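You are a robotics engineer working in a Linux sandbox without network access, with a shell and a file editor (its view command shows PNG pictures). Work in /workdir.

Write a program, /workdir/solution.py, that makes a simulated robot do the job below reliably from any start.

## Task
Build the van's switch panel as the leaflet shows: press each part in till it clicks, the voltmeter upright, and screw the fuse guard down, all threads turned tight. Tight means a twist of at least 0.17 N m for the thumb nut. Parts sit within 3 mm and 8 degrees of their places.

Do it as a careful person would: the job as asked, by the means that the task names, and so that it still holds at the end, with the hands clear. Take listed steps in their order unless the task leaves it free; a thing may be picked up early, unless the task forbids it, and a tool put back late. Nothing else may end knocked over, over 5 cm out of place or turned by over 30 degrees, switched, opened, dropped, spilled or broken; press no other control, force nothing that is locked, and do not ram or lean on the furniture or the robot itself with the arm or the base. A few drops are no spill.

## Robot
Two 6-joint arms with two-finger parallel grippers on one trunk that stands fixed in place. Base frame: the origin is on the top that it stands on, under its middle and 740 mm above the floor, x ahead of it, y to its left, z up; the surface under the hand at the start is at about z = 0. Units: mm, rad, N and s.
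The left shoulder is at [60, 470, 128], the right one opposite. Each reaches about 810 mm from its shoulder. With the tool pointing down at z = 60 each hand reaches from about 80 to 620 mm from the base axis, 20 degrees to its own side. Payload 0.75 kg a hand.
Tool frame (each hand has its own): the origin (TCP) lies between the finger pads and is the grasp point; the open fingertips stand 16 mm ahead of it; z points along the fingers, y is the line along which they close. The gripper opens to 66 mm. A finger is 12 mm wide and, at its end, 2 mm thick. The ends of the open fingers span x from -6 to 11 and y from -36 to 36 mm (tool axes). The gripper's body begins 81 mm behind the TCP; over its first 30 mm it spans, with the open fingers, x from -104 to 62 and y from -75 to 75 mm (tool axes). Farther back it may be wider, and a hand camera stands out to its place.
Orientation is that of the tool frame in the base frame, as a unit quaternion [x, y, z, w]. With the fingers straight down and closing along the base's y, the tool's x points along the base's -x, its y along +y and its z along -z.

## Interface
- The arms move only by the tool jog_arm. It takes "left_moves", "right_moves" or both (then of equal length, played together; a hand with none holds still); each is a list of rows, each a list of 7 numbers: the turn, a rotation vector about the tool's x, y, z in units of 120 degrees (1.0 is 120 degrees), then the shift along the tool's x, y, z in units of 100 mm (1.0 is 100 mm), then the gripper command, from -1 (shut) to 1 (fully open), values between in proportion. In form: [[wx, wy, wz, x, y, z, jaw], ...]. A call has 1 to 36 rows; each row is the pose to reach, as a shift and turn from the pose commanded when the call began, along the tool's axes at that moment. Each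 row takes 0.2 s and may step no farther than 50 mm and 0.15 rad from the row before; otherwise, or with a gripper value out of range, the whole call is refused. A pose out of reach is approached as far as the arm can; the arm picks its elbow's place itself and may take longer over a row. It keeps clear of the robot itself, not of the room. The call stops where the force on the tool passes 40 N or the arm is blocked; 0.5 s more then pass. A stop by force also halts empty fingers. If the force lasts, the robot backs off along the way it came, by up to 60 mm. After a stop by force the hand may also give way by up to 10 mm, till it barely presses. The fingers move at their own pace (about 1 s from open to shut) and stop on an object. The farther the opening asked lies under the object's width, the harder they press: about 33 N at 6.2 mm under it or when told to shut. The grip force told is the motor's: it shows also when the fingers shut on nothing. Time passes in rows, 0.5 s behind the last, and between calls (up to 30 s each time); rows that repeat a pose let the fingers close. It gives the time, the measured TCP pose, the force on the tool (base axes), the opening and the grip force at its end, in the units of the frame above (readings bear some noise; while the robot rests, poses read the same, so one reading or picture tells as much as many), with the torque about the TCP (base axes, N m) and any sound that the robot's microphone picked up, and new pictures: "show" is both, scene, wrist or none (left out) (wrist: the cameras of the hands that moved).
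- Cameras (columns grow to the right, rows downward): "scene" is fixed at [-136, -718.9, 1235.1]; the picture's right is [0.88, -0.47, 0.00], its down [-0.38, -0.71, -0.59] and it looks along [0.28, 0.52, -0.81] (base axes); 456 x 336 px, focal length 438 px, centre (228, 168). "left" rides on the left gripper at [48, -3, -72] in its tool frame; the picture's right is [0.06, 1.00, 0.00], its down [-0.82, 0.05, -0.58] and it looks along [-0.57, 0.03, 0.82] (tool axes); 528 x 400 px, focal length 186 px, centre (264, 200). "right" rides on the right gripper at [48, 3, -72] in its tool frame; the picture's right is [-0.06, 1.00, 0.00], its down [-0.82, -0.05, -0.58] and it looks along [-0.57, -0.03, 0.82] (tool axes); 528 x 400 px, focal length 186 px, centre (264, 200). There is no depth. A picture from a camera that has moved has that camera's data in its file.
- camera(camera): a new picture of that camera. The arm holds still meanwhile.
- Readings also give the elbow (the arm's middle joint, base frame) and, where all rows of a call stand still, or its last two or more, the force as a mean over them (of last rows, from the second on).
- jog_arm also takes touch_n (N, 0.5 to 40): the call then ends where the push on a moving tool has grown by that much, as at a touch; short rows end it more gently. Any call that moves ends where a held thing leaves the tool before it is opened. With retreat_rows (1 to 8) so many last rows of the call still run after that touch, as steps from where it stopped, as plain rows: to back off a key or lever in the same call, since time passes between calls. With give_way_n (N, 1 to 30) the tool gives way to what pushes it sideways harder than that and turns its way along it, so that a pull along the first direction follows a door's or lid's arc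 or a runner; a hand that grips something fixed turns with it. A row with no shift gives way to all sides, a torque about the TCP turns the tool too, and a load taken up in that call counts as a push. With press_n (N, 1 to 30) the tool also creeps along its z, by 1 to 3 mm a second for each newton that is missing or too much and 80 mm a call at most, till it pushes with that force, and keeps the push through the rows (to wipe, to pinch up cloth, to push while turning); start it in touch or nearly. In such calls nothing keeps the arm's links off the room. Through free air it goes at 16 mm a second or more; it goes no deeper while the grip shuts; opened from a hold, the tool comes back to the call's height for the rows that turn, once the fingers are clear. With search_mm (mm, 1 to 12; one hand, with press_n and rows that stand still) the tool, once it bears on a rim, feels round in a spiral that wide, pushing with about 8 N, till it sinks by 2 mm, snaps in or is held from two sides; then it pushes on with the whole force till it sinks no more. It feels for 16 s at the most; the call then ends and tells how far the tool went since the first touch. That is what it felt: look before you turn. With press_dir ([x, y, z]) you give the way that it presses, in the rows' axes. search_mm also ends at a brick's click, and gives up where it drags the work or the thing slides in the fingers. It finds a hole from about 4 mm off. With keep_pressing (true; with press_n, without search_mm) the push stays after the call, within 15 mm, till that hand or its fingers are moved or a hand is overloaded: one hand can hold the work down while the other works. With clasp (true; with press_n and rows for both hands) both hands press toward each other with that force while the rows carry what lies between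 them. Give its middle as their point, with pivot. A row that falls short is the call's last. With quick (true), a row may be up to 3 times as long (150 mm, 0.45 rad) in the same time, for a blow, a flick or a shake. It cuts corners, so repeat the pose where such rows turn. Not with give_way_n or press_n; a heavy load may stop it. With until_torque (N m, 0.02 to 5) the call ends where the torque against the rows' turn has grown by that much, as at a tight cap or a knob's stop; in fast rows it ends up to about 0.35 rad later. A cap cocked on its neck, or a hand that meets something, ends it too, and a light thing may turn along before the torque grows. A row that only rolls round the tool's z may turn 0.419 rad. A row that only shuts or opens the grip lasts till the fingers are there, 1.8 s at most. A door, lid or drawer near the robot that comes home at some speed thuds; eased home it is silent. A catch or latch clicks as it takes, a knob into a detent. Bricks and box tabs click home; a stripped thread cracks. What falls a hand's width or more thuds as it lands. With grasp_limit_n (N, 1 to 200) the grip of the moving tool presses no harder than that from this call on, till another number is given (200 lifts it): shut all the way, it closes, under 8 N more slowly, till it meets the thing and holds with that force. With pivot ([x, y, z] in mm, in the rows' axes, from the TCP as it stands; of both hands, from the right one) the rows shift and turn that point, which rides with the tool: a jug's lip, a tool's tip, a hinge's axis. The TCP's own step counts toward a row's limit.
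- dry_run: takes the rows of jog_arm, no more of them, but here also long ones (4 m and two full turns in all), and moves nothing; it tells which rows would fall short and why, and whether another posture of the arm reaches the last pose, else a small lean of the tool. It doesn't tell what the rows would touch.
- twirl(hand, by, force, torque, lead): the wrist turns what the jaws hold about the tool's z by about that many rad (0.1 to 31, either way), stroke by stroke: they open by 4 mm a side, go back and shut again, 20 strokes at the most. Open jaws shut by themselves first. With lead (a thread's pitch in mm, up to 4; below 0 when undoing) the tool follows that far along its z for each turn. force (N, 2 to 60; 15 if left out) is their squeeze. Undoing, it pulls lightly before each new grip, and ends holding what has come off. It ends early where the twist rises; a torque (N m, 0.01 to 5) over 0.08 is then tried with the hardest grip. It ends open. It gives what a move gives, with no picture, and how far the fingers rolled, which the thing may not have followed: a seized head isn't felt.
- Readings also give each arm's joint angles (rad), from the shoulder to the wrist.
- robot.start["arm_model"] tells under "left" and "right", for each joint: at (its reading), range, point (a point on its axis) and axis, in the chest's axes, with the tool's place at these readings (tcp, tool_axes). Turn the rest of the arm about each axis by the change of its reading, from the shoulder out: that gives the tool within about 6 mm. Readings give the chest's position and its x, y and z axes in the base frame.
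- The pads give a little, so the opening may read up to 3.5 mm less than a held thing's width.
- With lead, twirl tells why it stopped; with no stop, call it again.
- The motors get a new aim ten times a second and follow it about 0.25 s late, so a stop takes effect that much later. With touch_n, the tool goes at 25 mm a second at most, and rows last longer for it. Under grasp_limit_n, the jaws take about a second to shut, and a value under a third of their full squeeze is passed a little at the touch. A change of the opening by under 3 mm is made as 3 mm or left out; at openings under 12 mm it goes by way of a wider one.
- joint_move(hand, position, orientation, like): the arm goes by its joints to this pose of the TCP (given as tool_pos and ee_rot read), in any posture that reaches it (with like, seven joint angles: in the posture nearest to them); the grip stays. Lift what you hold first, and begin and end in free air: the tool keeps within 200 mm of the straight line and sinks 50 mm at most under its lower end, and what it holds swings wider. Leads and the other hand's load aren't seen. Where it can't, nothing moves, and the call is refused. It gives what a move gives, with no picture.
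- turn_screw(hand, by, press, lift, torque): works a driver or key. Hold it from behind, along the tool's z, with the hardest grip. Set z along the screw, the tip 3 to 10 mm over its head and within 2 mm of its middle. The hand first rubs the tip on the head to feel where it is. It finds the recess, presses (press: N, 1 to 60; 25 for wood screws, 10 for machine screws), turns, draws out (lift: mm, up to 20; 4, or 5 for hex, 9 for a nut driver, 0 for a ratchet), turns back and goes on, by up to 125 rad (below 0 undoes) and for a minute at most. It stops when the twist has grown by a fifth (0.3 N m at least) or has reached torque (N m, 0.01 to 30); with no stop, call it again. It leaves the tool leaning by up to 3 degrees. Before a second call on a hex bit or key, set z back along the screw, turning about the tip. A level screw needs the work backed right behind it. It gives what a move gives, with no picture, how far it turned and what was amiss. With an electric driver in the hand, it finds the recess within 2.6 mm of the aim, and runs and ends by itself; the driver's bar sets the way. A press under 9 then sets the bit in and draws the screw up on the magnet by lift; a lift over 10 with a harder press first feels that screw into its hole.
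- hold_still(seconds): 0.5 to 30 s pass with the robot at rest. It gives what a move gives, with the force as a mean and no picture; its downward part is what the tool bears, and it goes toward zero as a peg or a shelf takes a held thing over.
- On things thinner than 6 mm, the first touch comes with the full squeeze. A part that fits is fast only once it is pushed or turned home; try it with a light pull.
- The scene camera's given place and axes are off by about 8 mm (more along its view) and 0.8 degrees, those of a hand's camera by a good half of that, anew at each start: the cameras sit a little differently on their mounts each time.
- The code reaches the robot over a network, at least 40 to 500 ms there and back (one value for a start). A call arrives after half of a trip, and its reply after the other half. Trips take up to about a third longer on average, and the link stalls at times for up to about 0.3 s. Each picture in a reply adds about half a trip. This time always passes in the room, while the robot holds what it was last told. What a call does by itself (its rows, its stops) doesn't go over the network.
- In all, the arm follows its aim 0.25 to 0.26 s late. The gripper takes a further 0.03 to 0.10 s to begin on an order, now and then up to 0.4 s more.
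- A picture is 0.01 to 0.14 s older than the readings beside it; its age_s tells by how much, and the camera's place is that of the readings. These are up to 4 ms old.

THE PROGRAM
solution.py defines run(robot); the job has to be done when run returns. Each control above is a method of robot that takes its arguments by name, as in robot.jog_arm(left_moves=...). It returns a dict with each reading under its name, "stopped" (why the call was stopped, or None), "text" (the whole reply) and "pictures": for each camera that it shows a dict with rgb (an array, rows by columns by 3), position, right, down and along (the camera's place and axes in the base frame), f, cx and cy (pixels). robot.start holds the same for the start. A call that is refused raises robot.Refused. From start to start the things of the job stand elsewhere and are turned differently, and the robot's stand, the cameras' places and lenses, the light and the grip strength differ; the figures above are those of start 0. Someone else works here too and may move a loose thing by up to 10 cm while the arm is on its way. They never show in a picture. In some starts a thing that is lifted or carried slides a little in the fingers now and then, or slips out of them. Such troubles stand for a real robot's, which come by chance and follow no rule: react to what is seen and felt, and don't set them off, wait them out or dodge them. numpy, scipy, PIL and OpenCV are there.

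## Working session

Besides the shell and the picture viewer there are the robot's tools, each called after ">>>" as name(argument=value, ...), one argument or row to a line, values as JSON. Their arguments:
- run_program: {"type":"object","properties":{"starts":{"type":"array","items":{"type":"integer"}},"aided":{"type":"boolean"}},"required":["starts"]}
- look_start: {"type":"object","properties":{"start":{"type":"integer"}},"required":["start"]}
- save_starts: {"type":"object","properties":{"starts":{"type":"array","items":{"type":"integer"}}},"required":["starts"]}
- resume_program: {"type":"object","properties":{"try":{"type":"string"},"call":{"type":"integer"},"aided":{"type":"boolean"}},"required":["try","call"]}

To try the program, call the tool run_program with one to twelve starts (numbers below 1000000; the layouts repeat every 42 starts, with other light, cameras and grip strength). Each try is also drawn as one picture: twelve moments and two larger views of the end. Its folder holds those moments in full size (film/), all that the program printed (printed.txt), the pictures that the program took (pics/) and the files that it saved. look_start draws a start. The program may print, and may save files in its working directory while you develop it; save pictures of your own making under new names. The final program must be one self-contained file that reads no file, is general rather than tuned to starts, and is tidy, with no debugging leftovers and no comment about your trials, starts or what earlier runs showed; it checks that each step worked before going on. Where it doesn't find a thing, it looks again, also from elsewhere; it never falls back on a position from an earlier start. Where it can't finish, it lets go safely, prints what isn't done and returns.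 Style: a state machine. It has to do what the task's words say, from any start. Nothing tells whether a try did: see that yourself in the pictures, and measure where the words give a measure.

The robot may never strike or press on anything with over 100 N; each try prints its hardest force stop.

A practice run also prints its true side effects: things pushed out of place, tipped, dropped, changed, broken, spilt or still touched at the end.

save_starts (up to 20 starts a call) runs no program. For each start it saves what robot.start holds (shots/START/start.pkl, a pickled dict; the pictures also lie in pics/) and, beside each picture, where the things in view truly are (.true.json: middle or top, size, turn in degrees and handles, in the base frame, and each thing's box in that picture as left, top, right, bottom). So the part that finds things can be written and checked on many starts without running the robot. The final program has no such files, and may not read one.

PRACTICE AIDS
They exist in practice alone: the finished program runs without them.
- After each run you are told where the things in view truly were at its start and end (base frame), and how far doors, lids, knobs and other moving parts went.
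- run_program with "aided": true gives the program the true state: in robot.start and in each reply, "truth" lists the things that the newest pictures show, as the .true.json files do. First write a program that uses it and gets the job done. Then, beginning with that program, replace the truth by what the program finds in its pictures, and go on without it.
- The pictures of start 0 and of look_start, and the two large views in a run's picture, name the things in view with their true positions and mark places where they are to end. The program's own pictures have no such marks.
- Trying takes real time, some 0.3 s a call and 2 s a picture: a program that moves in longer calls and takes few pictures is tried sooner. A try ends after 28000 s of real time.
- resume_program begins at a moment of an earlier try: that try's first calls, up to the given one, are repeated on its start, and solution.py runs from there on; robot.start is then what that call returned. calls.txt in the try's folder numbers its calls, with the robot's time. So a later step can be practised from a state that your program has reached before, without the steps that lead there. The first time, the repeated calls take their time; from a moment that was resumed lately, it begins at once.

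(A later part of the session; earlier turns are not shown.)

```bash
cd /workdir && cat src/f_arm.py
```

```text
# ----------------------------------------------------------------------------------------------
# One arm: calibration and motion
# ----------------------------------------------------------------------------------------------

ROW_TURN, ROW_SHIFT, ROWS_PER_CALL = np.radians(120), 100.0, 36
FRICTION_LAG = np.radians([0.27, 0.11, 0.47, 0.15, 0.10, 0.34])
LOAD_LAG = np.radians([0.0, 0.07, 0.0, 0.0, 0.0, 0.0])
SAG = np.radians([0.0, 0.143, 0.14, 0.8, 0.6, 0.0])
STIFFNESS = np.array([150, 210, 215, 45, 58, 15])
CONSOLE_AHEAD, CROSSING_HEIGHT = 340.0, 52.0
ERROR_SPREAD = np.r_[np.radians([8, 0.7, 0.7, 3, 2]), np.radians([0.6, 0.6, 4]), 5, 5, 5, 200, 200, 5]
SIGHT_NOISE = np.diag(np.r_[np.radians([0.07] * 3), 0.2, 0.2, 0.2] ** 2)


def read_pose(reply, name):
    return pose(Rotation.from_quat(reply[name + "_ee_rot"]).as_matrix(), reply[name + "_tool_pos"])


class Arm:
    """Turns poses in the bench frame into the robot's rows, and its readings back into poses."""

    def __init__(self, robot, name, sounds):
        self.robot, self.name, self.sounds = robot, name, sounds
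        self.side = 1 if name == "left" else -1
        self.linkage = Linkage(name, robot.start)
        picture = robot.start["pictures"][name]
        camera = pose(np.array([picture["right"], picture["down"], picture["along"]]).T, picture["position"])
        self.given_mount = nudge(difference(read_pose(robot.start, name), camera))
        self.offsets = np.zeros(6)
        self.mount_error = np.zeros(6)
        self.base = np.array([-CONSOLE_AHEAD, 0, 0])
        self.sightings = []
        self.jaw = 1.0
        self.trim = np.zeros(6)
        self.load = np.zeros((0, 4))
        self.take_readings(robot.start)
        self.aim = self.joints - self.sag(self.joints)

    # -- what the arm knows of itself

    def take_readings(self, reply):
        self.reply = reply
        self.joints = self.linkage.sharpened(np.delete(reply[self.name + "_joint angles"], 2), read_pose(reply, self.name))
        self.opening = reply[self.name + "_opening"]
        self.force, self.moment = np.array(reply[self.name + "_ft_force"]), np.array(reply[self.name + "_moment"])
        self.sounds += str(reply.get("heard", "")).split()

    def tool_at(self, q):
        return shift(*self.base) @ self.linkage.tool(q + self.offsets)

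    @property
    def tool(self):
        return self.tool_at(self.joints)

    @property
    def tips(self):
        return carry(self.tool, (PAD_MIDDLE, 0, FINGERTIP))

    def mount(self):
        return self.given_mount @ nudge(self.mount_error)

    def posture(self, tool):
        """The joint angles for a tool pose, with the wrist bent the usual way; None if out of range."""
        for q in self.linkage.solutions(shift(*-self.base) @ tool)[:1]:
            q = wrap(q - self.offsets)
            if self.linkage.room(q) > 0.06 and q[4] > 0.25:
                return q
        return None

    def posture_near(self, tool, q):
        found = self.linkage.nearest(shift(*-self.base) @ tool, q + self.offsets)
        return None if found is None else found - self.offsets

    def calibrate(self):
        """Fits the joints' offsets, the camera's mount and the arm's place to all sightings."""
        start = np.r_[self.offsets[:5], self.mount_error, self.base]
        expected = np.r_[np.zeros(11), self.base[:2], 0]
        weights = [np.linalg.inv(np.linalg.cholesky(spread + SIGHT_NOISE)) for _, _, spread in self.sightings]

        def misfit(values):
            self.offsets = np.r_[values[:5], self.offsets[5]]
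            self.mount_error, self.base = values[5:11], values[11:]
            mount = self.mount()
            errors = [weight @ difference(camera, self.tool_at(q) @ mount)
                      for (q, camera, _), weight in zip(self.sightings, weights)]
            return np.r_[np.ravel(errors), (values - expected) / ERROR_SPREAD]

        best = least_squares(misfit, start, x_scale=ERROR_SPREAD, loss="soft_l1", f_scale=2.0)
        return float(np.sqrt(np.mean(misfit(best.x) ** 2)))

    def sight(self, view, reach):
        found = sight_marks(view, FACE_MARKS, view.camera, view.free, reach)
        if found is not None:
            self.sightings.append((view.joints, *found))
        return found is not None

    def find_finger_roll(self, views):
        """Sets the last joint's offset so that the fingertips in the pictures lie along the tool's y."""
        blend = copy.copy(views[0])
        blend.rgb = np.mean([view.rgb for view in views], axis=0)
        found = sight_marks(blend, finger_marks(blend.opening), self.mount(), np.ones_like(blend.free), 10)
        if found is None:
            raise Setback(f"the {self.name} camera does not show the fingers where they belong")
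        tips = np.array([(PAD_MIDDLE, side * blend.opening / 2, FINGERTIP) for side in (-1, 1)])
        eye, rays = self.mount()[:3, 3], carry(inverse(found[0]), tips) @ self.mount()[:3, :3].T
        tips = eye + rays * (FINGERTIP - eye[2]) / rays[:, 2:]
        roll = heading(tips[1] - tips[0]) - np.pi / 2
        self.offsets[5] += self.linkage.sense * roll
        self.mount_error = difference(self.given_mount, turn(2, -roll) @ self.mount())

    def pause(self, seconds):
        self.take_readings(self.robot.hold_still(seconds=seconds))

    def look(self):
        return View(self.robot.camera(camera=self.name)["pictures"][self.name], self)

    # -- rows

    def sag(self, q):
        return SAG * self.linkage.weight_torques(q)

    def lag(self, q):
        return FRICTION_LAG + LOAD_LAG * abs(self.linkage.weight_torques(q))

    def aims(self, path):
        """Aims that lead a path by what friction and weight will hold the joints back."""
        q, aims = self.joints, []
        lead = np.clip(self.aim - self.trim + self.sag(q) - q, -self.lag(q), self.lag(q))
        for target in path:
            lag = self.lag(target)
            lead = np.clip(lead + 40 * (target - q), -lag, lag)
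            aims.append(target + lead - self.sag(target) + self.trim)
            q = target
        return aims

    def send(self, aims, look=False, **options):
        """Plays aims as rows; gives the picture if one is asked for."""
        while aims:
            now, aims = aims[:ROWS_PER_CALL], aims[ROWS_PER_CALL:]
            start = self.linkage.tool(self.aim)
            steps = [difference(start, self.linkage.tool(aim)) for aim in now]
            rows = [np.r_[step[:3] / ROW_TURN, step[3:] / ROW_SHIFT, self.jaw].round(9).tolist() for step in steps]
            show = "wrist" if look and not aims else "none"
            self.take_readings(self.robot.jog_arm(**{self.name + "_moves": rows}, show=show, **options))
            self.aim = now[-1]
            if self.reply["stopped"]:
                self.aim = self.joints
                raise Setback(f"the {self.name} arm was stopped: {self.reply['stopped']}")
        return View(self.reply["pictures"][self.name], self) if look else None

    def follow(self, path, look=False, **options):
        """Goes through joint postures, one to a row or more where a row would be too long."""
        aims, last = [], self.aim
        for aim in self.aims(path):
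            step = difference(self.linkage.tool(last), self.linkage.tool(aim))
            count = int(max(length(step[:3]) / 0.135, length(step[3:]) / 45)) + 1
            aims += [last + (aim - last) * (i + 1) / count for i in range(count)]
            last = aim
        return self.send(aims + [last] * (2 if look else 1), look, **options)

    def swing(self, start, end):
        """The postures on the way by the joints."""
        count = int(np.abs(end - start).max() / 0.1) + 2
        return [start + (end - start) * t for t in (1 - np.cos(np.linspace(0, np.pi, count + 3)[1:])) / 2]

    def line(self, q, end, step=12.0):
        """The postures on the straight way from a posture to a tool pose; None if there is none."""
        start = self.tool_at(q)
        way = difference(start, end)
        count = int(max(length(way[3:]) / step, length(way[:3]) / 0.1)) + 1
        path = []
        for i in range(count):
            following = self.posture_near(start @ nudge(way * (i + 1) / count), q)
            if following is None or self.linkage.room(following) < 0.03 or np.abs(following - q).max() > 0.35:
                return None
            q = following
            path.append(q)
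        return path

    def slack(self, scene, q, opening=None, enough=20.0, laden=True):
        """The least gap between the scene and the forearm, the hand and what it holds."""
        frames = [shift(*self.base) @ frame for frame in self.linkage.frames(q + self.offsets)]
        fingers = finger_pair(self.opening if opening is None else opening)
        forearm = np.array([(x, 0, 0, 50) for x in range(0, 300, 50)])
        groups = (moved(frames[-1], np.vstack([fingers, self.load]) if laden else fingers),
                  moved(frames[-1], BODY_BALLS), moved(frames[2], forearm))
        return min(scene.slack(group, enough) for group in groups)

    def lowest(self, q):
        """The height of the lowest point of the fingers and of what they hold."""
        return moved(self.tool_at(q), np.vstack([finger_pair(self.opening), self.load]))[:, 2].min()

    def raised(self, q, height):
        """A posture with the hand higher up: straight above, or else by the shoulder alone."""
        above = self.posture_near(shift(0, 0, height) @ self.tool_at(q), q)
        if above is not None and self.linkage.room(above) > 0.03 and above[4] > 0.2:
            return above
        return q - (0, height / 500, 0, 0, 0, 0)

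    def travel(self, scene, goal, look=False):
        """Goes to a posture by the joints, with the hand raised as far as the way needs it."""
        wanted = min(self.slack(scene, self.joints) - 2, self.slack(scene, goal) - 2, 14.0)
        ways = []
        far = length((self.tool_at(goal) - self.tool)[:3, 3]) > 40
        for height in (0, 40, 80, 130, 200):
            tops = [self.raised(q, max(height, far * (CROSSING_HEIGHT - self.lowest(q)))) for q in (self.joints, goal)]
            stops = [self.joints, *tops, goal]
            path = [q for start, end in itertools.pairwise(stops) if np.abs(end - start).max() > 0.01
                    for q in self.swing(start, end)] + [goal]
            ways.append((min(self.slack(scene, start + (end - start) * t)
                             for start, end in itertools.pairwise([self.joints] + path) for t in (0.5, 1)), path))
            if ways[-1][0] >= wanted:
                break
        slack, path = max(ways, key=lambda way: way[0])
        if slack < min(wanted, 3.0):
            raise Setback(f"the {self.name} arm finds no free way")
        self.trim = np.zeros(6)
        return self.follow(path, look)

    def glide(self, end, step=12.0, look=False, **options):
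        path = self.line(self.joints, end, step)
        if path is None:
            raise Setback(f"the {self.name} arm cannot go straight there")
        return self.follow(path, look, **options)

    def miss(self, tool):
        """How far the fingertips are from where a tool pose would have them."""
        tips = [(PAD_MIDDLE, y, z) for y in (-15, 15) for z in (5, 30)]
        return float(np.linalg.norm(carry(tool, tips) - carry(self.tool, tips), axis=1).max())

    def settle(self, tool, within=0.7, tries=4):
        """Corrects the aim, in free air, until the tool has come to a pose that it was sent to."""
        target = self.posture_near(tool, self.joints)
        for _ in range(tries):
            if self.miss(tool) < within:
                break
            self.trim = np.clip(self.trim + 0.8 * (target - self.joints), -0.03, 0.03)
            self.follow([target])

    def relax(self):
        """Aims at where the tool is, so that it neither creeps nor strains against anything."""
        self.trim = np.zeros(6)
        self.send([self.joints - self.sag(self.joints)])

    def open_to(self, opening):
        """Sets the opening for the rows to come."""
        self.jaw = float(np.clip(2 * opening / FULL_OPENING - 1, -1, 1))

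    def set_jaw(self, opening, look=False, **options):
        self.open_to(opening)
        return self.send([self.aim] * 2, look, **options)

    def reset_aim(self, q):
        """Sets the aim, in free air, by the one call that takes an absolute pose."""
        tool = self.linkage.tool(q)
        self.take_readings(self.robot.joint_move(
            hand=self.name, position=tool[:3, 3].tolist(), like=np.insert(q, 2, 0).tolist(),
            orientation=Rotation.from_matrix(tool[:3, :3]).as_quat().tolist()))
        self.aim, self.trim = q, np.zeros(6)

    # -- in touch with things

    def give(self, q, point, force):
        """How far beyond a posture the soft joints must aim for a point of the hand to push with a force."""
        points, axes, _ = self.linkage.axes(q + self.offsets)
        return np.cross(axes, point - self.base - points) @ force / 1000 / STIFFNESS

    def lower(self, tool, start, end):
        """Lowers the tool from one height over a pose to another, until it bears; gives the height reached."""
        for wanted in (start - 4.5, start - 7, *np.arange(start - 11, end, -4), end):
            self.glide(shift(0, 0, max(wanted, end)) @ tool, 2.5)
            height = (self.tool - tool)[2, 3]
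            #dev log('lower', round(wanted, 1), (self.tool - tool)[:3, 3], self.force)
            if height > wanted + 2 or wanted <= end:
                return height

    def push(self, tools, point, forces):
        """Goes through tool poses, one to a row, while a point of the hand pushes down with some forces."""
        path = [self.joints]
        for tool in tools:
            path.append(self.posture_near(tool, path[-1]))
            if path[-1] is None:
                raise Setback(f"the {self.name} arm cannot push there")
        self.send([aim + self.give(q, point, (0, 0, -force))
                   for aim, q, force in zip(self.aims(path[1:]), path[1:], np.broadcast_to(forces, len(tools)))])

    def roll(self, angle, step=0.4):
        """Rolls the hand about the tool's z by the last joint alone; gives the twist that then resists it."""
        count = int(abs(angle) / step) + 1
        self.send([self.aim + np.eye(6)[5] * self.linkage.sense * angle * (i + 1) / count for i in range(count)])
        return -self.moment @ self.tool[:3, 2]

    def adopt(self, reply):
        """Takes the readings of a call that moved the aim by itself, and infers the aim from them."""
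        self.take_readings(reply)
        self.aim = self.joints
        if "commanded pose is now the measured one" not in reply["text"]:
            self.aim = self.joints - self.sag(self.joints) - self.give(self.joints, self.tool[:3, 3], self.force)

    def feel_in(self, radius, force):
        """Presses straight down and feels round until what the hand holds has found its way in."""
        lower = self.posture_near(shift(0, 0, -1) @ self.tool, self.joints)
        down = unit(difference(self.linkage.tool(self.joints), self.linkage.tool(lower))[3:])
        rows = {self.name + "_moves": [[0] * 6 + [self.jaw]] * 2}
        self.adopt(self.robot.jog_arm(**rows, press_n=force, press_dir=down.tolist(), search_mm=radius))
```

```bash
cd /workdir && cat src/j_job.py
```

```text
# ----------------------------------------------------------------------------------------------
# The job
# ----------------------------------------------------------------------------------------------

HOVER = 6.0
SETBACKS_PER_PART, MOVES_PER_PART, SETBACKS_IN_ALL = 12, 14, 80
DIAL_TOLERANCE = 4.0
TIGHT = 0.25
PECKS = ((0, 0), (0, 0.9), (0, -0.9), (0.9, 0.4), (-0.9, -0.4), (0, 1.8), (0, -1.8), (0, 2.6), (0, -2.6))


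class Job:
    """The state machine: each state is a method that does one step and gives the next state."""

    def __init__(self, robot):
        self.robot = robot
        self.sounds = []
        self.arms = [Arm(robot, name, self.sounds) for name in ("left", "right")]
        self.bench = None
        self.part = None
        self.grasp = None
        self.goal = None
        self.insertions = self.presses = 0
        self.setbacks, self.moves, self.surveys = Counter(), Counter(), Counter()

    def run(self, state):
        while state is not None:
            #dev dev.state(self, state)
            try:
                state = state()
            except (Setback, self.robot.Refused) as trouble:
                print(f"{self.part.name if self.part else 'getting ready'}: {trouble}")
                #dev log('SETBACK', trouble)
                self.setbacks[self.part] += 1
                state = self.recover if self.setbacks.total() < SETBACKS_IN_ALL else self.report

    # -- helpers

    def hopeless(self):
        return self.setbacks[self.part] >= SETBACKS_PER_PART or self.moves[self.part] >= MOVES_PER_PART

    def park(self, arm):
        if np.abs(arm.joints - park_posture(arm)).max() > 0.1:
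            arm.travel(self.bench.scene(), park_posture(arm))

    def use(self, arm):
        """Makes an arm the working one, with the other out of its way."""
        if arm is not self.arm:
            self.park(self.arm)
        self.arm = arm

    def look(self):
        return Look(self.arm.look(), self.bench.scene(self.part), glare=True)

    def move_to(self, tool):
        q = self.arm.posture(tool)
        if q is None:
            raise Setback(f"the {self.arm.name} arm does not reach there")
        self.arm.travel(self.bench.scene(), q)

    def hold(self, grasp):
        """Notes how the part is held, or with None that the hand is empty."""
        self.grasp = grasp
        self.arm.load = np.zeros((0, 4)) if grasp is None else moved(inverse(grasp.tool), self.part.balls)

    def held_place(self):
        return self.arm.tool @ inverse(self.grasp.tool)

    def holding(self):
        return self.grasp is not None and self.arm.opening > 3

    def check_grip(self, look):
        """Sees how the part now lies in the hand; tells whether that is much as it was."""
        part, expected = self.part, self.held_place()
        if not self.holding():
            raise Setback("it has left the fingers")
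        place, quality = fit_in_hand(part, expected, look)
        #dev dev.fit('hand', part, place, look, quality, difference(expected, place), self.arm.opening)
        square = self.grasp.square and abs(self.arm.opening - self.grasp.width) < 2.5
        place = place if quality > FAINT_FIT else expected
        self.hold(replace(self.grasp, tool=inverse(place) @ look.view.tool, square=square))
        if part.name == "voltmeter":
            dial = read_dial(part, place, [look])
            part.dial = part.dial if dial is None else dial
            #dev log('dial', dial)
        change = difference(expected, place)
        return length(change[:3]) < 0.1 and length(change[3:]) < 4

    def back_off(self, way):
        """Moves the hand straight by a shift in the bench frame, and sets its aim right."""
        self.arm.glide(shift(*way) @ self.arm.tool, 6)
        self.arm.reset_aim(self.arm.joints - self.arm.sag(self.arm.joints))

    def let_go(self):
        """Opens the fingers without a jolt and draws them back."""
        arm = self.arm
        arm.relax()
        self.part.place = self.held_place()
        arm.set_jaw(max(arm.opening, self.grasp.width) + self.grasp.room)
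        self.hold(None)
        self.back_off(-APPROACH * arm.tool[:3, 2])

    # -- getting ready

    def calibrate(self):
        for arm in self.arms:
            arm.reset_aim(park_posture(arm))
        for arm in self.arms:
            self.arm = arm
            calibrate_on_console(arm)
            arm.follow(arm.swing(arm.joints, park_posture(arm)))
            #dev log(arm.name, len(arm.sightings), np.degrees(arm.offsets), np.degrees(arm.mount_error[:3]), arm.mount_error[3:], arm.base)
        self.bench = Bench(np.mean([arm.base for arm in self.arms], axis=0))
        return self.survey

    def survey(self):
        """Looks over the bench: all of it at first, later until the part in turn is found."""
        bench, part, looks = self.bench, self.part, []
        for arm in sorted(self.arms, key=lambda arm: arm is not self.arm):
            self.use(arm)
            arm.set_jaw(FULL_OPENING)
            postures = survey_postures(arm, self.surveys[part])
            looks += bench.looks([arm.travel(bench.scene(), q, look=True) for q in postures])
            if part is not None:
                bench.review(looks)
                bench.discover(looks, GOOD_FIT if self.surveys[part] == 0 else FAINT_FIT)
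                if part.place is not None:
                    break
        if part is None:
            bench.discover(looks, GOOD_FIT)
        #dev dev.parts(bench)
        self.surveys[part] += 1
        return self.choose

    def choose(self):
        """Takes the next part in the leaflet's order."""
        self.part = part = next((part for part in self.bench.parts if not part.done), None)
        if part is None or self.hopeless():
            return self.finish
        if part.place is None:
            return self.survey if self.surveys[part] < 8 else self.finish
        return self.locate

    def locate(self):
        """Looks at the part from close by, and at what lies around it."""
        bench, part, spot = self.bench, self.part, self.part.place[:3, 3]
        for arm in sorted(self.arms, key=lambda arm: -arm.side * spot[1] - 60 * (arm is self.arm)):
            postures = close_postures(arm, bench.scene(part), part)
            if len(postures) > 1:
                break
        self.use(arm)
        arm.set_jaw(FULL_OPENING)
        looks = bench.looks([arm.travel(bench.scene(), q, look=True) for q in postures])
        bench.review(looks, part)
        bench.confirm(part, looks)
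        if part.place is None:
            bench.discover(looks, GOOD_FIT)
            raise Setback("it is not where it was seen")
        looks = bench.amid_others(part, looks)
        part.place, _ = fit_at_rest(part, part.place, looks)
        if part.name == "voltmeter":
            part.dial = read_dial(part, part.place, looks)
            #dev log('dial', part.dial)
        return self.fasten() if self.ready_to_fasten() and self.presses < 2 else self.pick

    # -- handling a part

    def pick(self):
        part = self.part
        way = Planner(self.arms, self.bench, part).pick(0.5 * (self.setbacks[part] + max(0, self.moves[part] - 2)))
        if way is None:
            raise Setback("there is no way to grip it")
        _, arm, grasp, part.place, part.dial = way
        #dev log('plan', round(way[0], 1), arm.name, 'tilt', round(grasp.tilt), 'lean', round(lean(-(part.place @ grasp.tool)[:3, 2])), grasp.square, grasp.room)
        self.use(arm)
        arm.set_jaw(grasp.width + grasp.room)
        self.move_to(part.place @ grasp.tool @ shift(0, 0, -APPROACH))
        look = self.look()
        place, quality = fit_at_rest(part, part.place, [look])
        #dev dev.fit('pre', part, place, look, quality, place[:3, 3] - part.place[:3, 3])
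        if quality < GOOD_FIT - 0.03 * self.setbacks[part]:
            raise Setback("it does not lie as it did")
        part.place, tool = place, place @ grasp.tool
        arm.glide(tool @ shift(0, 0, -APPROACH + 6))
        arm.settle(tool @ shift(0, 0, -APPROACH + 6))
        arm.glide(tool, 6)
        if arm.miss(tool) < 3:
            arm.settle(tool, 1.0, 1)
        #dev log('at grasp', round(arm.miss(tool), 1), (arm.tool - tool)[:3, 3], arm.force)
        if arm.miss(tool) > 3:
            raise Setback("the fingers met something on their way")
        arm.set_jaw(0)
        #dev log('closed', arm.opening, grasp.width, (arm.tool - tool)[:3, 3])
        if not 0.66 * grasp.width < arm.opening < grasp.width + 3:
            arm.set_jaw(grasp.width + grasp.room)
            raise Setback("the fingers did not close on it")
        self.hold(replace(grasp, tool=grasp.tool @ nudge(difference(tool, arm.tool) * (0, 1, 0, 1, 0, 1))))
        part.place = None
        self.moves[part] += 1
        self.insertions = self.presses = 0
        self.sounds.clear()
        arm.glide(shift(0, 0, LIFT) @ tool, 6)
        return self.decide

    def decide(self):
        """With the part in the hand: to its seat, or down again for a better grasp."""
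        part, arm = self.part, self.arm
        self.check_grip(self.look())
        planner = Planner(self.arms, self.bench, part, held=True)
        to_seat = None
        if (part.name != "voltmeter" or part.dial is not None) and self.insertions < 3 and not self.hopeless():
            to_seat = planner.seat_way(arm, self.grasp, part.dial)
        way = to_seat if to_seat and to_seat[0] < 5 else easiest(filter(None, [to_seat, planner.rest_way(arm, self.grasp)]))
        way = way or planner.makeshift_rest(arm, self.grasp)
        #dev log('decide', way and round(way[0], 1), way and way[1][:3, 3], way and lean(-(way[1] @ self.grasp.tool)[:3, 2]))
        if way is None:
            raise Setback("there is no place for it")
        self.goal = way[1]
        return self.insert if way is to_seat else self.put_down

    def put_down(self):
        part, arm = self.part, self.arm
        self.move_to(shift(0, 0, 20) @ self.goal @ self.grasp.tool)
        if not self.check_grip(self.look()) and not self.hopeless():
            raise Setback("it has shifted in the fingers")
        tool = shift(0, 0, 0.3) @ self.goal @ self.grasp.tool
        arm.glide(tool, 4)
        #dev log('put', (arm.tool - tool)[:3, 3], arm.force)
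        self.let_go()
        part.place = settled(part, part.toppled(part.place))
        return self.choose

    def insert(self):
        """Holds the part over its seat, looks at both, and brings it in."""
        part, arm = self.part, self.arm
        self.insertions += 1
        self.move_to(shift(0, 0, part.entry + HOVER + 8) @ self.goal @ self.grasp.tool)
        arm.glide(shift(0, 0, part.entry + HOVER) @ self.goal @ self.grasp.tool, 4)
        look = self.look()
        if not self.check_grip(look) or not self.grasp.square:
            raise Setback("it has shifted in the fingers")
        seat = part.seat @ turn_deg(2, -part.dial) if part.name == "voltmeter" else self.goal
        error = console_error(look.including(part.bodies(self.held_place())), seat[:3, 3])
        #dev log('console', error)
        self.goal = shift(*error) @ seat
        if part.kind == "nut":
            return self.screw
        height = self.peck_in() if part.kind == "fuse" else self.feel_in()
        if height > part.halfway:
            raise Setback("it did not find its way in")
        if part.name == "voltmeter":
            self.set_upright()
        self.let_go()
        return self.inspect

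    def lower(self, aside=(0, 0)):
        """Lowers the part onto its seat, or a little aside; gives the height at which it stays."""
        part, arm = self.part, self.arm
        tool = self.goal @ shift(*aside, 0) @ self.grasp.tool
        arm.glide(shift(0, 0, part.entry + 2) @ tool, 4)
        arm.settle(shift(0, 0, part.entry + 2) @ tool)
        return arm.lower(tool, part.entry + 2, part.leeway - (part.kind == "fuse"))

    def peck_in(self):
        """A fuse would turn in the fingers if it were dragged, so it is set down at spot after spot."""
        for aside in PECKS:
            height = self.lower(aside)
            if height < self.part.halfway:
                break
        #dev self.check_grip(self.look())
        return height

    def feel_in(self):
        height = self.lower()
        for _ in range(3 if self.part.kind == "guard" else 1):
            if height > self.part.halfway:
                self.arm.feel_in(4, 10)
                #dev dev.reply(self.arm, difference(self.goal, self.held_place()))
                self.check_grip(self.look())
                height = (self.held_place() - self.goal)[2, 3]
        return height

    def set_upright(self):
        """Turns the voltmeter in its hole until its scale is upright."""
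        for _ in range(3):
            self.check_grip(self.look())
            askew = self.part.askew(self.held_place())
            #dev log('askew', askew)
            if abs(askew) < DIAL_TOLERANCE / 2:
                break
            self.arm.glide(self.held_place() @ turn_deg(2, -askew) @ self.grasp.tool)

    def inspect(self):
        """Looks at a part that was left standing in its seat."""
        part, look = self.part, self.look()
        place, quality = fit_at_seat(part, part.seat, [look], np.arange(0, part.halfway, 3))
        #dev dev.fit('seat', part, place, look, quality, difference(part.seat, place))
        if quality < GOOD_FIT:
            return self.locate
        part.place = place
        if part.name == "voltmeter":
            part.dial = read_dial(part, place, [look])
            #dev log('dial', part.dial)
        return self.fasten() if self.ready_to_fasten() else self.locate

    def ready_to_fasten(self):
        part = self.part
        if part.name == "voltmeter" and (part.dial is None or abs(part.askew(part.place)) > DIAL_TOLERANCE):
            return False
        return part.started

    def fasten(self):
        return self.done if self.part.kind == "guard" else self.press

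    def press(self):
        """Pushes the part home with the closed fingertips, ever harder until it clicks."""
        part, scene = self.part, self.bench.scene(self.part)
        self.presses += 1
        tools = [part.seat @ turn_deg(2, angle) @ grasp_at(shift(0, 0, part.half[2]), 0, 0).tool
                 for angle in alike_turns(part, part.seat)]
        way = easiest((effort(arm, scene, tool, 0, 0) + length(difference(arm.tool, tool)[:3]) / 4 + (arm is not self.arm), arm, tool)
                      for arm in self.arms for tool in tools)
        if way is None:
            raise Setback("no hand reaches it to press it")
        _, arm, home = way
        self.use(arm)
        height = (part.place - part.seat)[2, 3] + 3
        arm.open_to(0)
        self.move_to(shift(0, 0, height + 14) @ home)
        arm.set_jaw(0)
        arm.glide(shift(0, 0, height) @ home, 5)
        arm.settle(shift(0, 0, height) @ home)
        force = 0.0
        while force < 45 and arm.force[2] < 30 + 4 * self.presses and height > -2:
            arm.push([shift(0, 0, max(height - 2, 0)) @ home] * 2, arm.tips, (max(force - 2, 0), force))
            before, height = height, (arm.tool - home)[2, 3]
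            #dev log('push', force, (arm.tool - home)[:3, 3], arm.force, arm.sounds)
            if "snap" in self.sounds and height < 1.5 and before - height < 0.5 or length((arm.tool - home)[:2, 3]) > 4.5:
                break
            if before - height < 1:
                force += 4 if arm.force[2] < 24 else 2
        arm.relax()
        self.back_off((0, 0, APPROACH))
        if abs(height) > 2 or "snap" not in self.sounds and self.presses < 2:
            raise Setback("it did not click home")
        return self.done

    def screw(self):
        raise Setback("not written")

    def done(self):
        self.part.done, self.part.place = True, self.part.seat
        self.presses = 0
        self.sounds.clear()
        return self.choose

    # -- trouble and the end

    def recover(self):
        """Gets the hand clear, with the part if it still holds it."""
        arm = self.arm
        if self.bench is None:
            return self.calibrate if self.setbacks[None] < 3 else self.report
        arm.relax()
        arm.pause(1.5)
        if not self.holding():
            self.hold(None)
        if arm.lowest(arm.joints) < FACE + 30:
            self.back_off((0, 0, LIFT) if self.holding() else -APPROACH * arm.tool[:3, 2])
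        return self.decide if self.holding() else self.choose

    def finish(self):
        for arm in self.arms:
            self.park(arm)
        return self.report

    def report(self):
        left = [part.name for part in (self.bench.parts if self.bench else kit()) if not part.done]
        print("Not done: " + ", ".join(left) if left else "The panel is built.")


def run(robot):
    job = Job(robot)
    job.run(job.calibrate)
```

```bash
cd /workdir && cat src/g_look.py src/h_plan.py
```

```text
# ----------------------------------------------------------------------------------------------
# Where to look from
# ----------------------------------------------------------------------------------------------

PARK = (-110, 400, 230)
CALIBRATION_VIEWS = ((90, 155, 0, 0, 0), (60, 145, 60, 0, 20), (60, 145, -60, 0, -15), (60, 135, -120, 25, 0),
                     (40, 130, -90, 40, 0), (100, 135, 0, 25, 25), (130, 135, 30, -20, 0),
                     (90, 135, 90, 0, -20), (90, 130, -30, 10, -30))


def leaning(towards, degrees, yaw):
    """The tool's axes when it points down, turned by a yaw and leant so that the hand lies to one side."""
    return turn_deg(2, towards) @ turn_deg(1, degrees) @ turn_deg(2, yaw - towards) @ DOWN


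def park_posture(arm):
    return arm.posture(shift(*np.multiply(PARK, (1, arm.side, 1))) @ DOWN)


def calibrate_on_console(arm):
    """Finds the console from above, then looks at it from many postures to learn the arm's errors."""
    views = []
    for x, y in ((-20, 90), (-50, 40), (-20, 160)):
        view = arm.follow(arm.swing(arm.joints, arm.posture(shift(x, arm.side * y, 230) @ DOWN)), look=True)
        score, console = find_console(view)
        view.camera = inverse(console) @ view.camera
        views.append(view)
        if score > 0.4 and arm.sight(view, 14):
            arm.base = arm.base - console[:3, 3]
            arm.calibrate()
            break
    else:
        raise Setback(f"the {arm.name} camera does not find the console")
    for y, z, yaw, sideways, ahead in CALIBRATION_VIEWS:
        q = arm.posture(shift(-15, arm.side * y, z) @ turn_deg(0, -arm.side * sideways) @ turn_deg(1, ahead)
                        @ turn_deg(2, arm.side * yaw) @ DOWN)
        if q is not None:
            views.append(arm.follow(arm.swing(arm.joints, q), look=True))
            if arm.sight(views[-1], 14 if len(arm.sightings) < 4 else 6):
                arm.calibrate()
    if len(arm.sightings) < 6:
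        raise Setback(f"the {arm.name} camera saw the console too seldom to rely on it")
    arm.find_finger_roll(views)
    return views


def survey_postures(arm, round_):
    """Postures from which the camera sees each spot on this arm's side of the bench twice or more.

    Each further round of them looks from other places.
    """
    varied = shift(35 * np.sin(2.1 * round_), 35 * np.sin(1.3 * round_), -25 * (round_ % 3)) @ turn_deg(2, 35 * np.sin(2 * round_))
    stands = ((-130, 60, 0), (-150, 260, 0), (-130, 470, 0), (-30, 330, 90), (20, 480, 0), (30, 300, 0),
              (90, 420, 0), (-10, 400, -90), (-130, 200, -90), (30, 90, 0))
    return [q for x, y, yaw in stands
            if (q := arm.posture(shift(x, arm.side * y, 190) @ varied @ turn_deg(2, arm.side * yaw) @ DOWN)) is not None]


def close_postures(arm, scene, part, count=3):
    """Postures from which the camera sees a part between the fingers, from well spread directions."""
    options, spot, distance = [], part.place[:3, 3], 95.0 if part.kind == "guard" else 55.0
    leans = [(0, 0)] + list(itertools.product(range(0, 360, 60), (18, 36)))
    for (towards, degrees), back in itertools.product(leans, (distance, distance + 35)):
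        if len(options) > 14 and degrees != 18:
            continue
        for yaw in range(0, 360, 30):
            tool = shift(*spot) @ leaning(towards, degrees, yaw) @ shift(10, 0, -back)
            q = arm.posture(tool)
            if q is not None and abs(q[5]) < 2.8 and arm.slack(scene, q, FULL_OPENING, 12) > 10:
                eye = (tool @ arm.mount())[:3, 3]
                low = spot + [(x, y, -3) for x in (-12, 12) for y in (-12, 12)]
                hidden = (scene.depths(eye, low - eye).min(0) < 0.88).mean()
                cost = 0.004 * degrees + 0.004 * (back - distance) + hidden + 0.02 * abs(lean(unit(eye - spot)) - 28)
                options.append((cost, unit(eye - spot), q))
    chosen = []
    while options and len(chosen) < count:
        chosen.append(min(options, key=lambda option: option[0] + 0.02 * abs(option[2] - arm.joints).sum()
                          - min([0.7] + [length(option[1] - other[1]) for other in chosen])))
        options = [option for option in options if option is not chosen[-1]]
    return sorted((q for _, _, q in chosen), key=lambda q: q[5] * (1 if arm.joints[5] < 0 else -1))


# ----------------------------------------------------------------------------------------------
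# Choosing grasps
# ----------------------------------------------------------------------------------------------

APPROACH, LIFT, FINGER_ROOM = 32.0, 30.0, 10.0
REST_SPOTS = ([(-112, y) for y in range(-240, 241, 60)] + [(-195, y) for y in (-120, -40, 40, 120)]
              + [(x, y) for x in (-50, 40) for y in (-290, -225, 225, 290)])
REGRASP_EFFORT, STEEPEST_LEAN = 3.0, 57.0


@dataclass(eq=False)
class Grasp:
    """The tool's pose in a part's frame, the part's width between the fingers, and their room around it.

    Only a square grasp, with the pads flat on the part, is fit to take it to its seat.
    """
    tool: np.ndarray
    width: float
    room: float = FINGER_ROOM
    square: bool = True

    @property
    def tilt(self):
        return lean(-self.tool[:3, 2])


def grasp_at(frame, depth, width, middle=PAD_MIDDLE):
    """The grasp along a frame's x, from its z, with its origin so deep behind the fingertips."""
    return Grasp(frame @ turn_deg(2, 90) @ DOWN @ shift(-middle, 0, depth - FINGERTIP), width)


def grasps_of(part):
    """Grasps across the guard, and along the x of other parts, so that these can be tipped upright."""
    if part.kind == "guard":
        return [grasp_at(shift(-32, 0, 0) @ turn_deg(2, -90) @ turn_deg(0, tilt), 5, GUARD[1])
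                for tilt in (0, -12, 12, -24, 24)]
    grasps = []
    for tilt in np.arange(180, -180, -15 if part.round else -7.5):
        tilted = turn_deg(0, tilt)
        sine, cosine = tilted[2, 1:3]
        if part.kind == "rocker":
            grasps.append(grasp_at(shift(0, 0, 6.2) @ tilted, 7, 43.2))
        elif part.kind == "fuse":
            aside = np.sign(sine) * (1.9 - 5 * abs(cosine)) * (abs(sine) > 0.3)
            grasps.append(grasp_at(shift(0, aside, 4.4 - 2.4 * cosine) @ tilted, 0, 18.9))
        elif part.kind == "module" and abs(tilt) < 120:
            grasps.append(grasp_at(shift(0, 0, 11.5) @ tilted, 6, 35.6))
        elif part.kind == "module":
            grasps.append(grasp_at(shift(0, 0, -9) @ tilted, 5, 27.7))
        elif part.kind == "knob":
            grasps.append(grasp_at(tilted, 4, 24))
        else:
            grasps.append(grasp_at(shift(0, 0, 1.5) @ tilted, 5, 25, PAD_MIDDLE if tilt else 0))
    return grasps


def makeshift_grasps(part):
    """For a part in a tight spot: the usual grasps with less room, and pinches from above any way round."""
    less = shift(0, 0, 0 if part.kind == "fuse" else -2.5)
    grasps = [Grasp(grasp.tool @ less, grasp.width, FINGER_ROOM / 2) for grasp in grasps_of(part)]
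    depth = min(4, part.place[2, 3] - carry(part.place, part.hull)[:, 2].min() - 0.4)
    for yaw, aside, tilt in itertools.product(range(0, 360, 15), (0, -4, 4), (0, -20, 20)):
        frame = shift(*part.place[:3, 3]) @ turn_deg(2, yaw) @ shift(0, aside, 0)
        across = carry(inverse(frame) @ part.place, part.hull)[:, 0]
        frame = frame @ shift((across.min() + across.max()) / 2, 0, abs(tilt) / 12) @ turn_deg(0, tilt)
        if np.ptp(across) < FULL_OPENING - FINGER_ROOM:
            grasps.append(Grasp(grasp_at(inverse(part.place) @ frame, depth, 0).tool, np.ptp(across), 6, False))
    return grasps


def alike_turns(part, place):
    """The turns about its own axis, in degrees, that leave a part's shape as it is."""
    if not part.round:
        return 0, 180
    return np.degrees(np.arctan2(-place[2, 0], place[2, 1])) + np.arange(0, 360, 15)


def standing(part, turned, height):
    """A turned pose of a part, with its lowest point at some height."""
    return shift(0, 0, height - carry(turned, part.hull)[:, 2].min()) @ turned


def effort(arm, scene, tool, opening, gap, margin=4.0):
    """How awkward it is to have the open hand at a pose and to come and go; infinite if it cannot be."""
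    if lean(-tool[:3, 2]) > STEEPEST_LEAN:
        return np.inf
    postures = []
    for place in (tool, tool @ shift(0, 0, -APPROACH), shift(0, 0, LIFT) @ tool):
        postures.append(arm.posture(place))
        if postures[-1] is None or abs(postures[-1] - postures[0]).max() > 0.6:
            return np.inf
    fingers = scene.slack(moved(tool, finger_pair(opening)), 6)
    if fingers < gap or scene.slack(moved(tool, BODY_BALLS), 5) < margin or arm.slack(scene, postures[1], opening, 5, False) < margin:
        return np.inf
    q = postures[0]
    return ((lean(-tool[:3, 2]) / 45) ** 2 + max(0, 0.5 - arm.linkage.room(q)) * 3 + max(0, 0.7 - q[4]) * 2
            + max(0, -0.3 - q[2]) + max(0, gap + 2 - fingers) / 3)


def easiest(ways):
    """Of tuples that begin with an effort, the one with the least; None if none can be done."""
    return min((way for way in ways if np.isfinite(way[0])), key=lambda way: way[0], default=None)


class Planner:
    """Finds the ways to take one part to its seat: at once, or by putting it down in a better pose."""

    def __init__(self, arms, bench, part, held=False):
        self.arms, self.part = arms, part
        self.scene = bench.scene(part)
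        self.grasps = grasps_of(part)
        self.gap = -0.2 if part.kind == "fuse" else 0.8
        self.held = held
        self.steepest = {"nut": 4, "module": 22, "knob": 22}.get(part.kind, 62) + 3 * held
        self.seat_way, self.rest_way, self.outlook = map(cache, (self.seat_way, self.rest_way, self.outlook))

    def effort(self, arm, grasp, place):
        """The grasp that the hand has in fact is allowed closer to things than the planned ones."""
        gap, margin = (self.gap - 1.5, 0.5) if self.held and grasp not in self.grasps else (self.gap, 4.0)
        return effort(arm, self.scene, place @ grasp.tool, grasp.width + grasp.room, gap, margin)

    def seat_way(self, arm, grasp, dial):
        """(effort, pose) of the best way round in which to hold the part to its seat, or None."""
        part = self.part
        if not grasp.square or grasp.tilt > self.steepest:
            return None
        turns = alike_turns(part, part.seat) if dial is None else (-dial,)
        return easiest((1.5 * self.effort(arm, grasp, shift(0, 0, part.leeway) @ seat), seat)
                       for seat in (part.seat @ turn_deg(2, angle) for angle in turns))

    def outlook(self, spot, yaw, tilt):
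        """The effort that remains once the part rests in a pose; infinite if there is no room for it."""
        place = settled(self.part, shift(*spot, 30) @ turn_deg(2, yaw) @ turn_deg(0, tilt))
        balls = moved(shift(0, 0, 3) @ place, self.part.balls)
        if self.scene.slack(balls, 3) < 2.9 or np.ptp(floor_height(balls[:, :3] + (0, 0, 100))) > 0:
            return np.inf
        picks = self.picks(self.grasps, place, None)
        way = self.direct(picks) or easiest((8 + cost + grasp.tilt / 10 + abs(spot[1]) / 100,)
                                            for cost, _, grasp, _, _ in picks)
        return REGRASP_EFFORT + way[0] if way else np.inf

    def rests(self, arm, grasp, tilt):
        """The ways to let go of the part so that it comes to rest with some tilt: (effort, pose)."""
        part = self.part
        releases = [(0, 0), (0, 4)] if part.kind == "guard" else [(0, 0), (6, 0), (-6, 0), (12, 0), (-12, 0), (0, 4)]
        tipped = [(abs(askew) / 12 + drop / 2, standing(part, turn_deg(0, tilt + askew), drop)) for askew, drop in releases]
        for spot, yaw in itertools.product(REST_SPOTS, range(0, 360, 30)):
            stand = shift(*spot, floor_height(np.r_[spot, 100])) @ turn_deg(2, yaw)
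            for cost, place in tipped:
                cost += self.effort(arm, grasp, stand @ place)
                if np.isfinite(cost):
                    alike_yaw = 0 if part.round and tilt == 0 else (yaw + 180 * (tilt < 0)) % (360 if tilt else 180)
                    yield cost + self.outlook(spot, alike_yaw, abs(tilt)), stand @ place
                    break

    def rest_way(self, arm, grasp):
        """(effort, pose) of the best place in which to let go of the part for another grasp, or None."""
        upright = None if self.part.kind == "fuse" else easiest(self.rests(arm, grasp, 0))
        if upright or self.part.kind == "guard":
            return upright
        return easiest(way for tilt in (90, -90) for way in self.rests(arm, grasp, tilt))

    def makeshift_rest(self, arm, grasp):
        """(effort, pose) of a place in which to set the part down however it hangs in the fingers, or None."""
        ways = []
        for spot, yaw, tilt in itertools.product(REST_SPOTS, range(0, 360, 45), (0, -25, 25)):
            hanging = turn_deg(2, yaw) @ turn_deg(1, tilt) @ DOWN @ inverse(grasp.tool)
            hanging[:3, 3] = (*spot, 0)
            place = standing(self.part, hanging, floor_height(np.r_[spot, 100]) + 3)
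            if self.scene.slack(moved(shift(0, 0, 12) @ place, self.part.balls), 15) > 14:
                ways.append((self.effort(arm, grasp, place) + 20, place))
        return easiest(ways)

    def picks(self, grasps, place, dial):
        """Each way to pick the part up from a pose: (effort, arm, grasp, alike pose, dial)."""
        picks = []
        for grasp in grasps:
            for angle in alike_turns(self.part, place) if grasp.square else (0,):
                alike = place @ turn_deg(2, angle)
                tool = alike @ grasp.tool
                if lean(-tool[:3, 2]) <= STEEPEST_LEAN and abs(tool[2, 1]) < (0.3 if self.part.round else 0.8):
                    picks += [(self.effort(arm, grasp, alike) + 3 * abs(tool[2, 1]), arm, grasp, alike,
                               None if dial is None else dial - angle) for arm in self.arms]
        return [pick for pick in picks if np.isfinite(pick[0])]

    def direct(self, picks):
        """The best of some picks after which the part can go straight to its seat, or None."""
        return easiest((cost + way[0], arm, grasp, alike, dial) for cost, arm, grasp, alike, dial in picks
                       if (way := self.seat_way(arm, grasp, dial)))

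    @staticmethod
    def varied(picks):
        """The easiest picks that differ in the arm, the tilt or the side that the camera is on."""
        kinds = {}
        for pick in sorted(picks, key=lambda pick: pick[0]):
            _, arm, grasp, _, _ = pick
            kinds.setdefault((arm, round(grasp.tilt / 15 + 0.1), grasp.tool[2, 0] > 0), pick)
        return kinds.values()

    def pick(self, whim):
        """The pick to begin with, or None. A whim shuffles picks that differ by less than it in effort."""
        chance, part = np.random.default_rng(round(100 * whim)), self.part
        for grasps in (self.grasps, makeshift_grasps(part)):
            picks = [(cost + whim * chance.random(), *pick) for cost, *pick in self.picks(grasps, part.place, part.dial)]
            best = self.direct(picks)
            bound = REGRASP_EFFORT + (3 if part.kind == "fuse" else 0.5)
            for cost, arm, grasp, alike, dial in self.varied(picks):
                if (best is None or cost + bound < best[0]) and (way := self.rest_way(arm, grasp)):
                    best = easiest([(cost + way[0], arm, grasp, alike, dial)] + [best] * bool(best))
            if best:
                return best
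        return None
```

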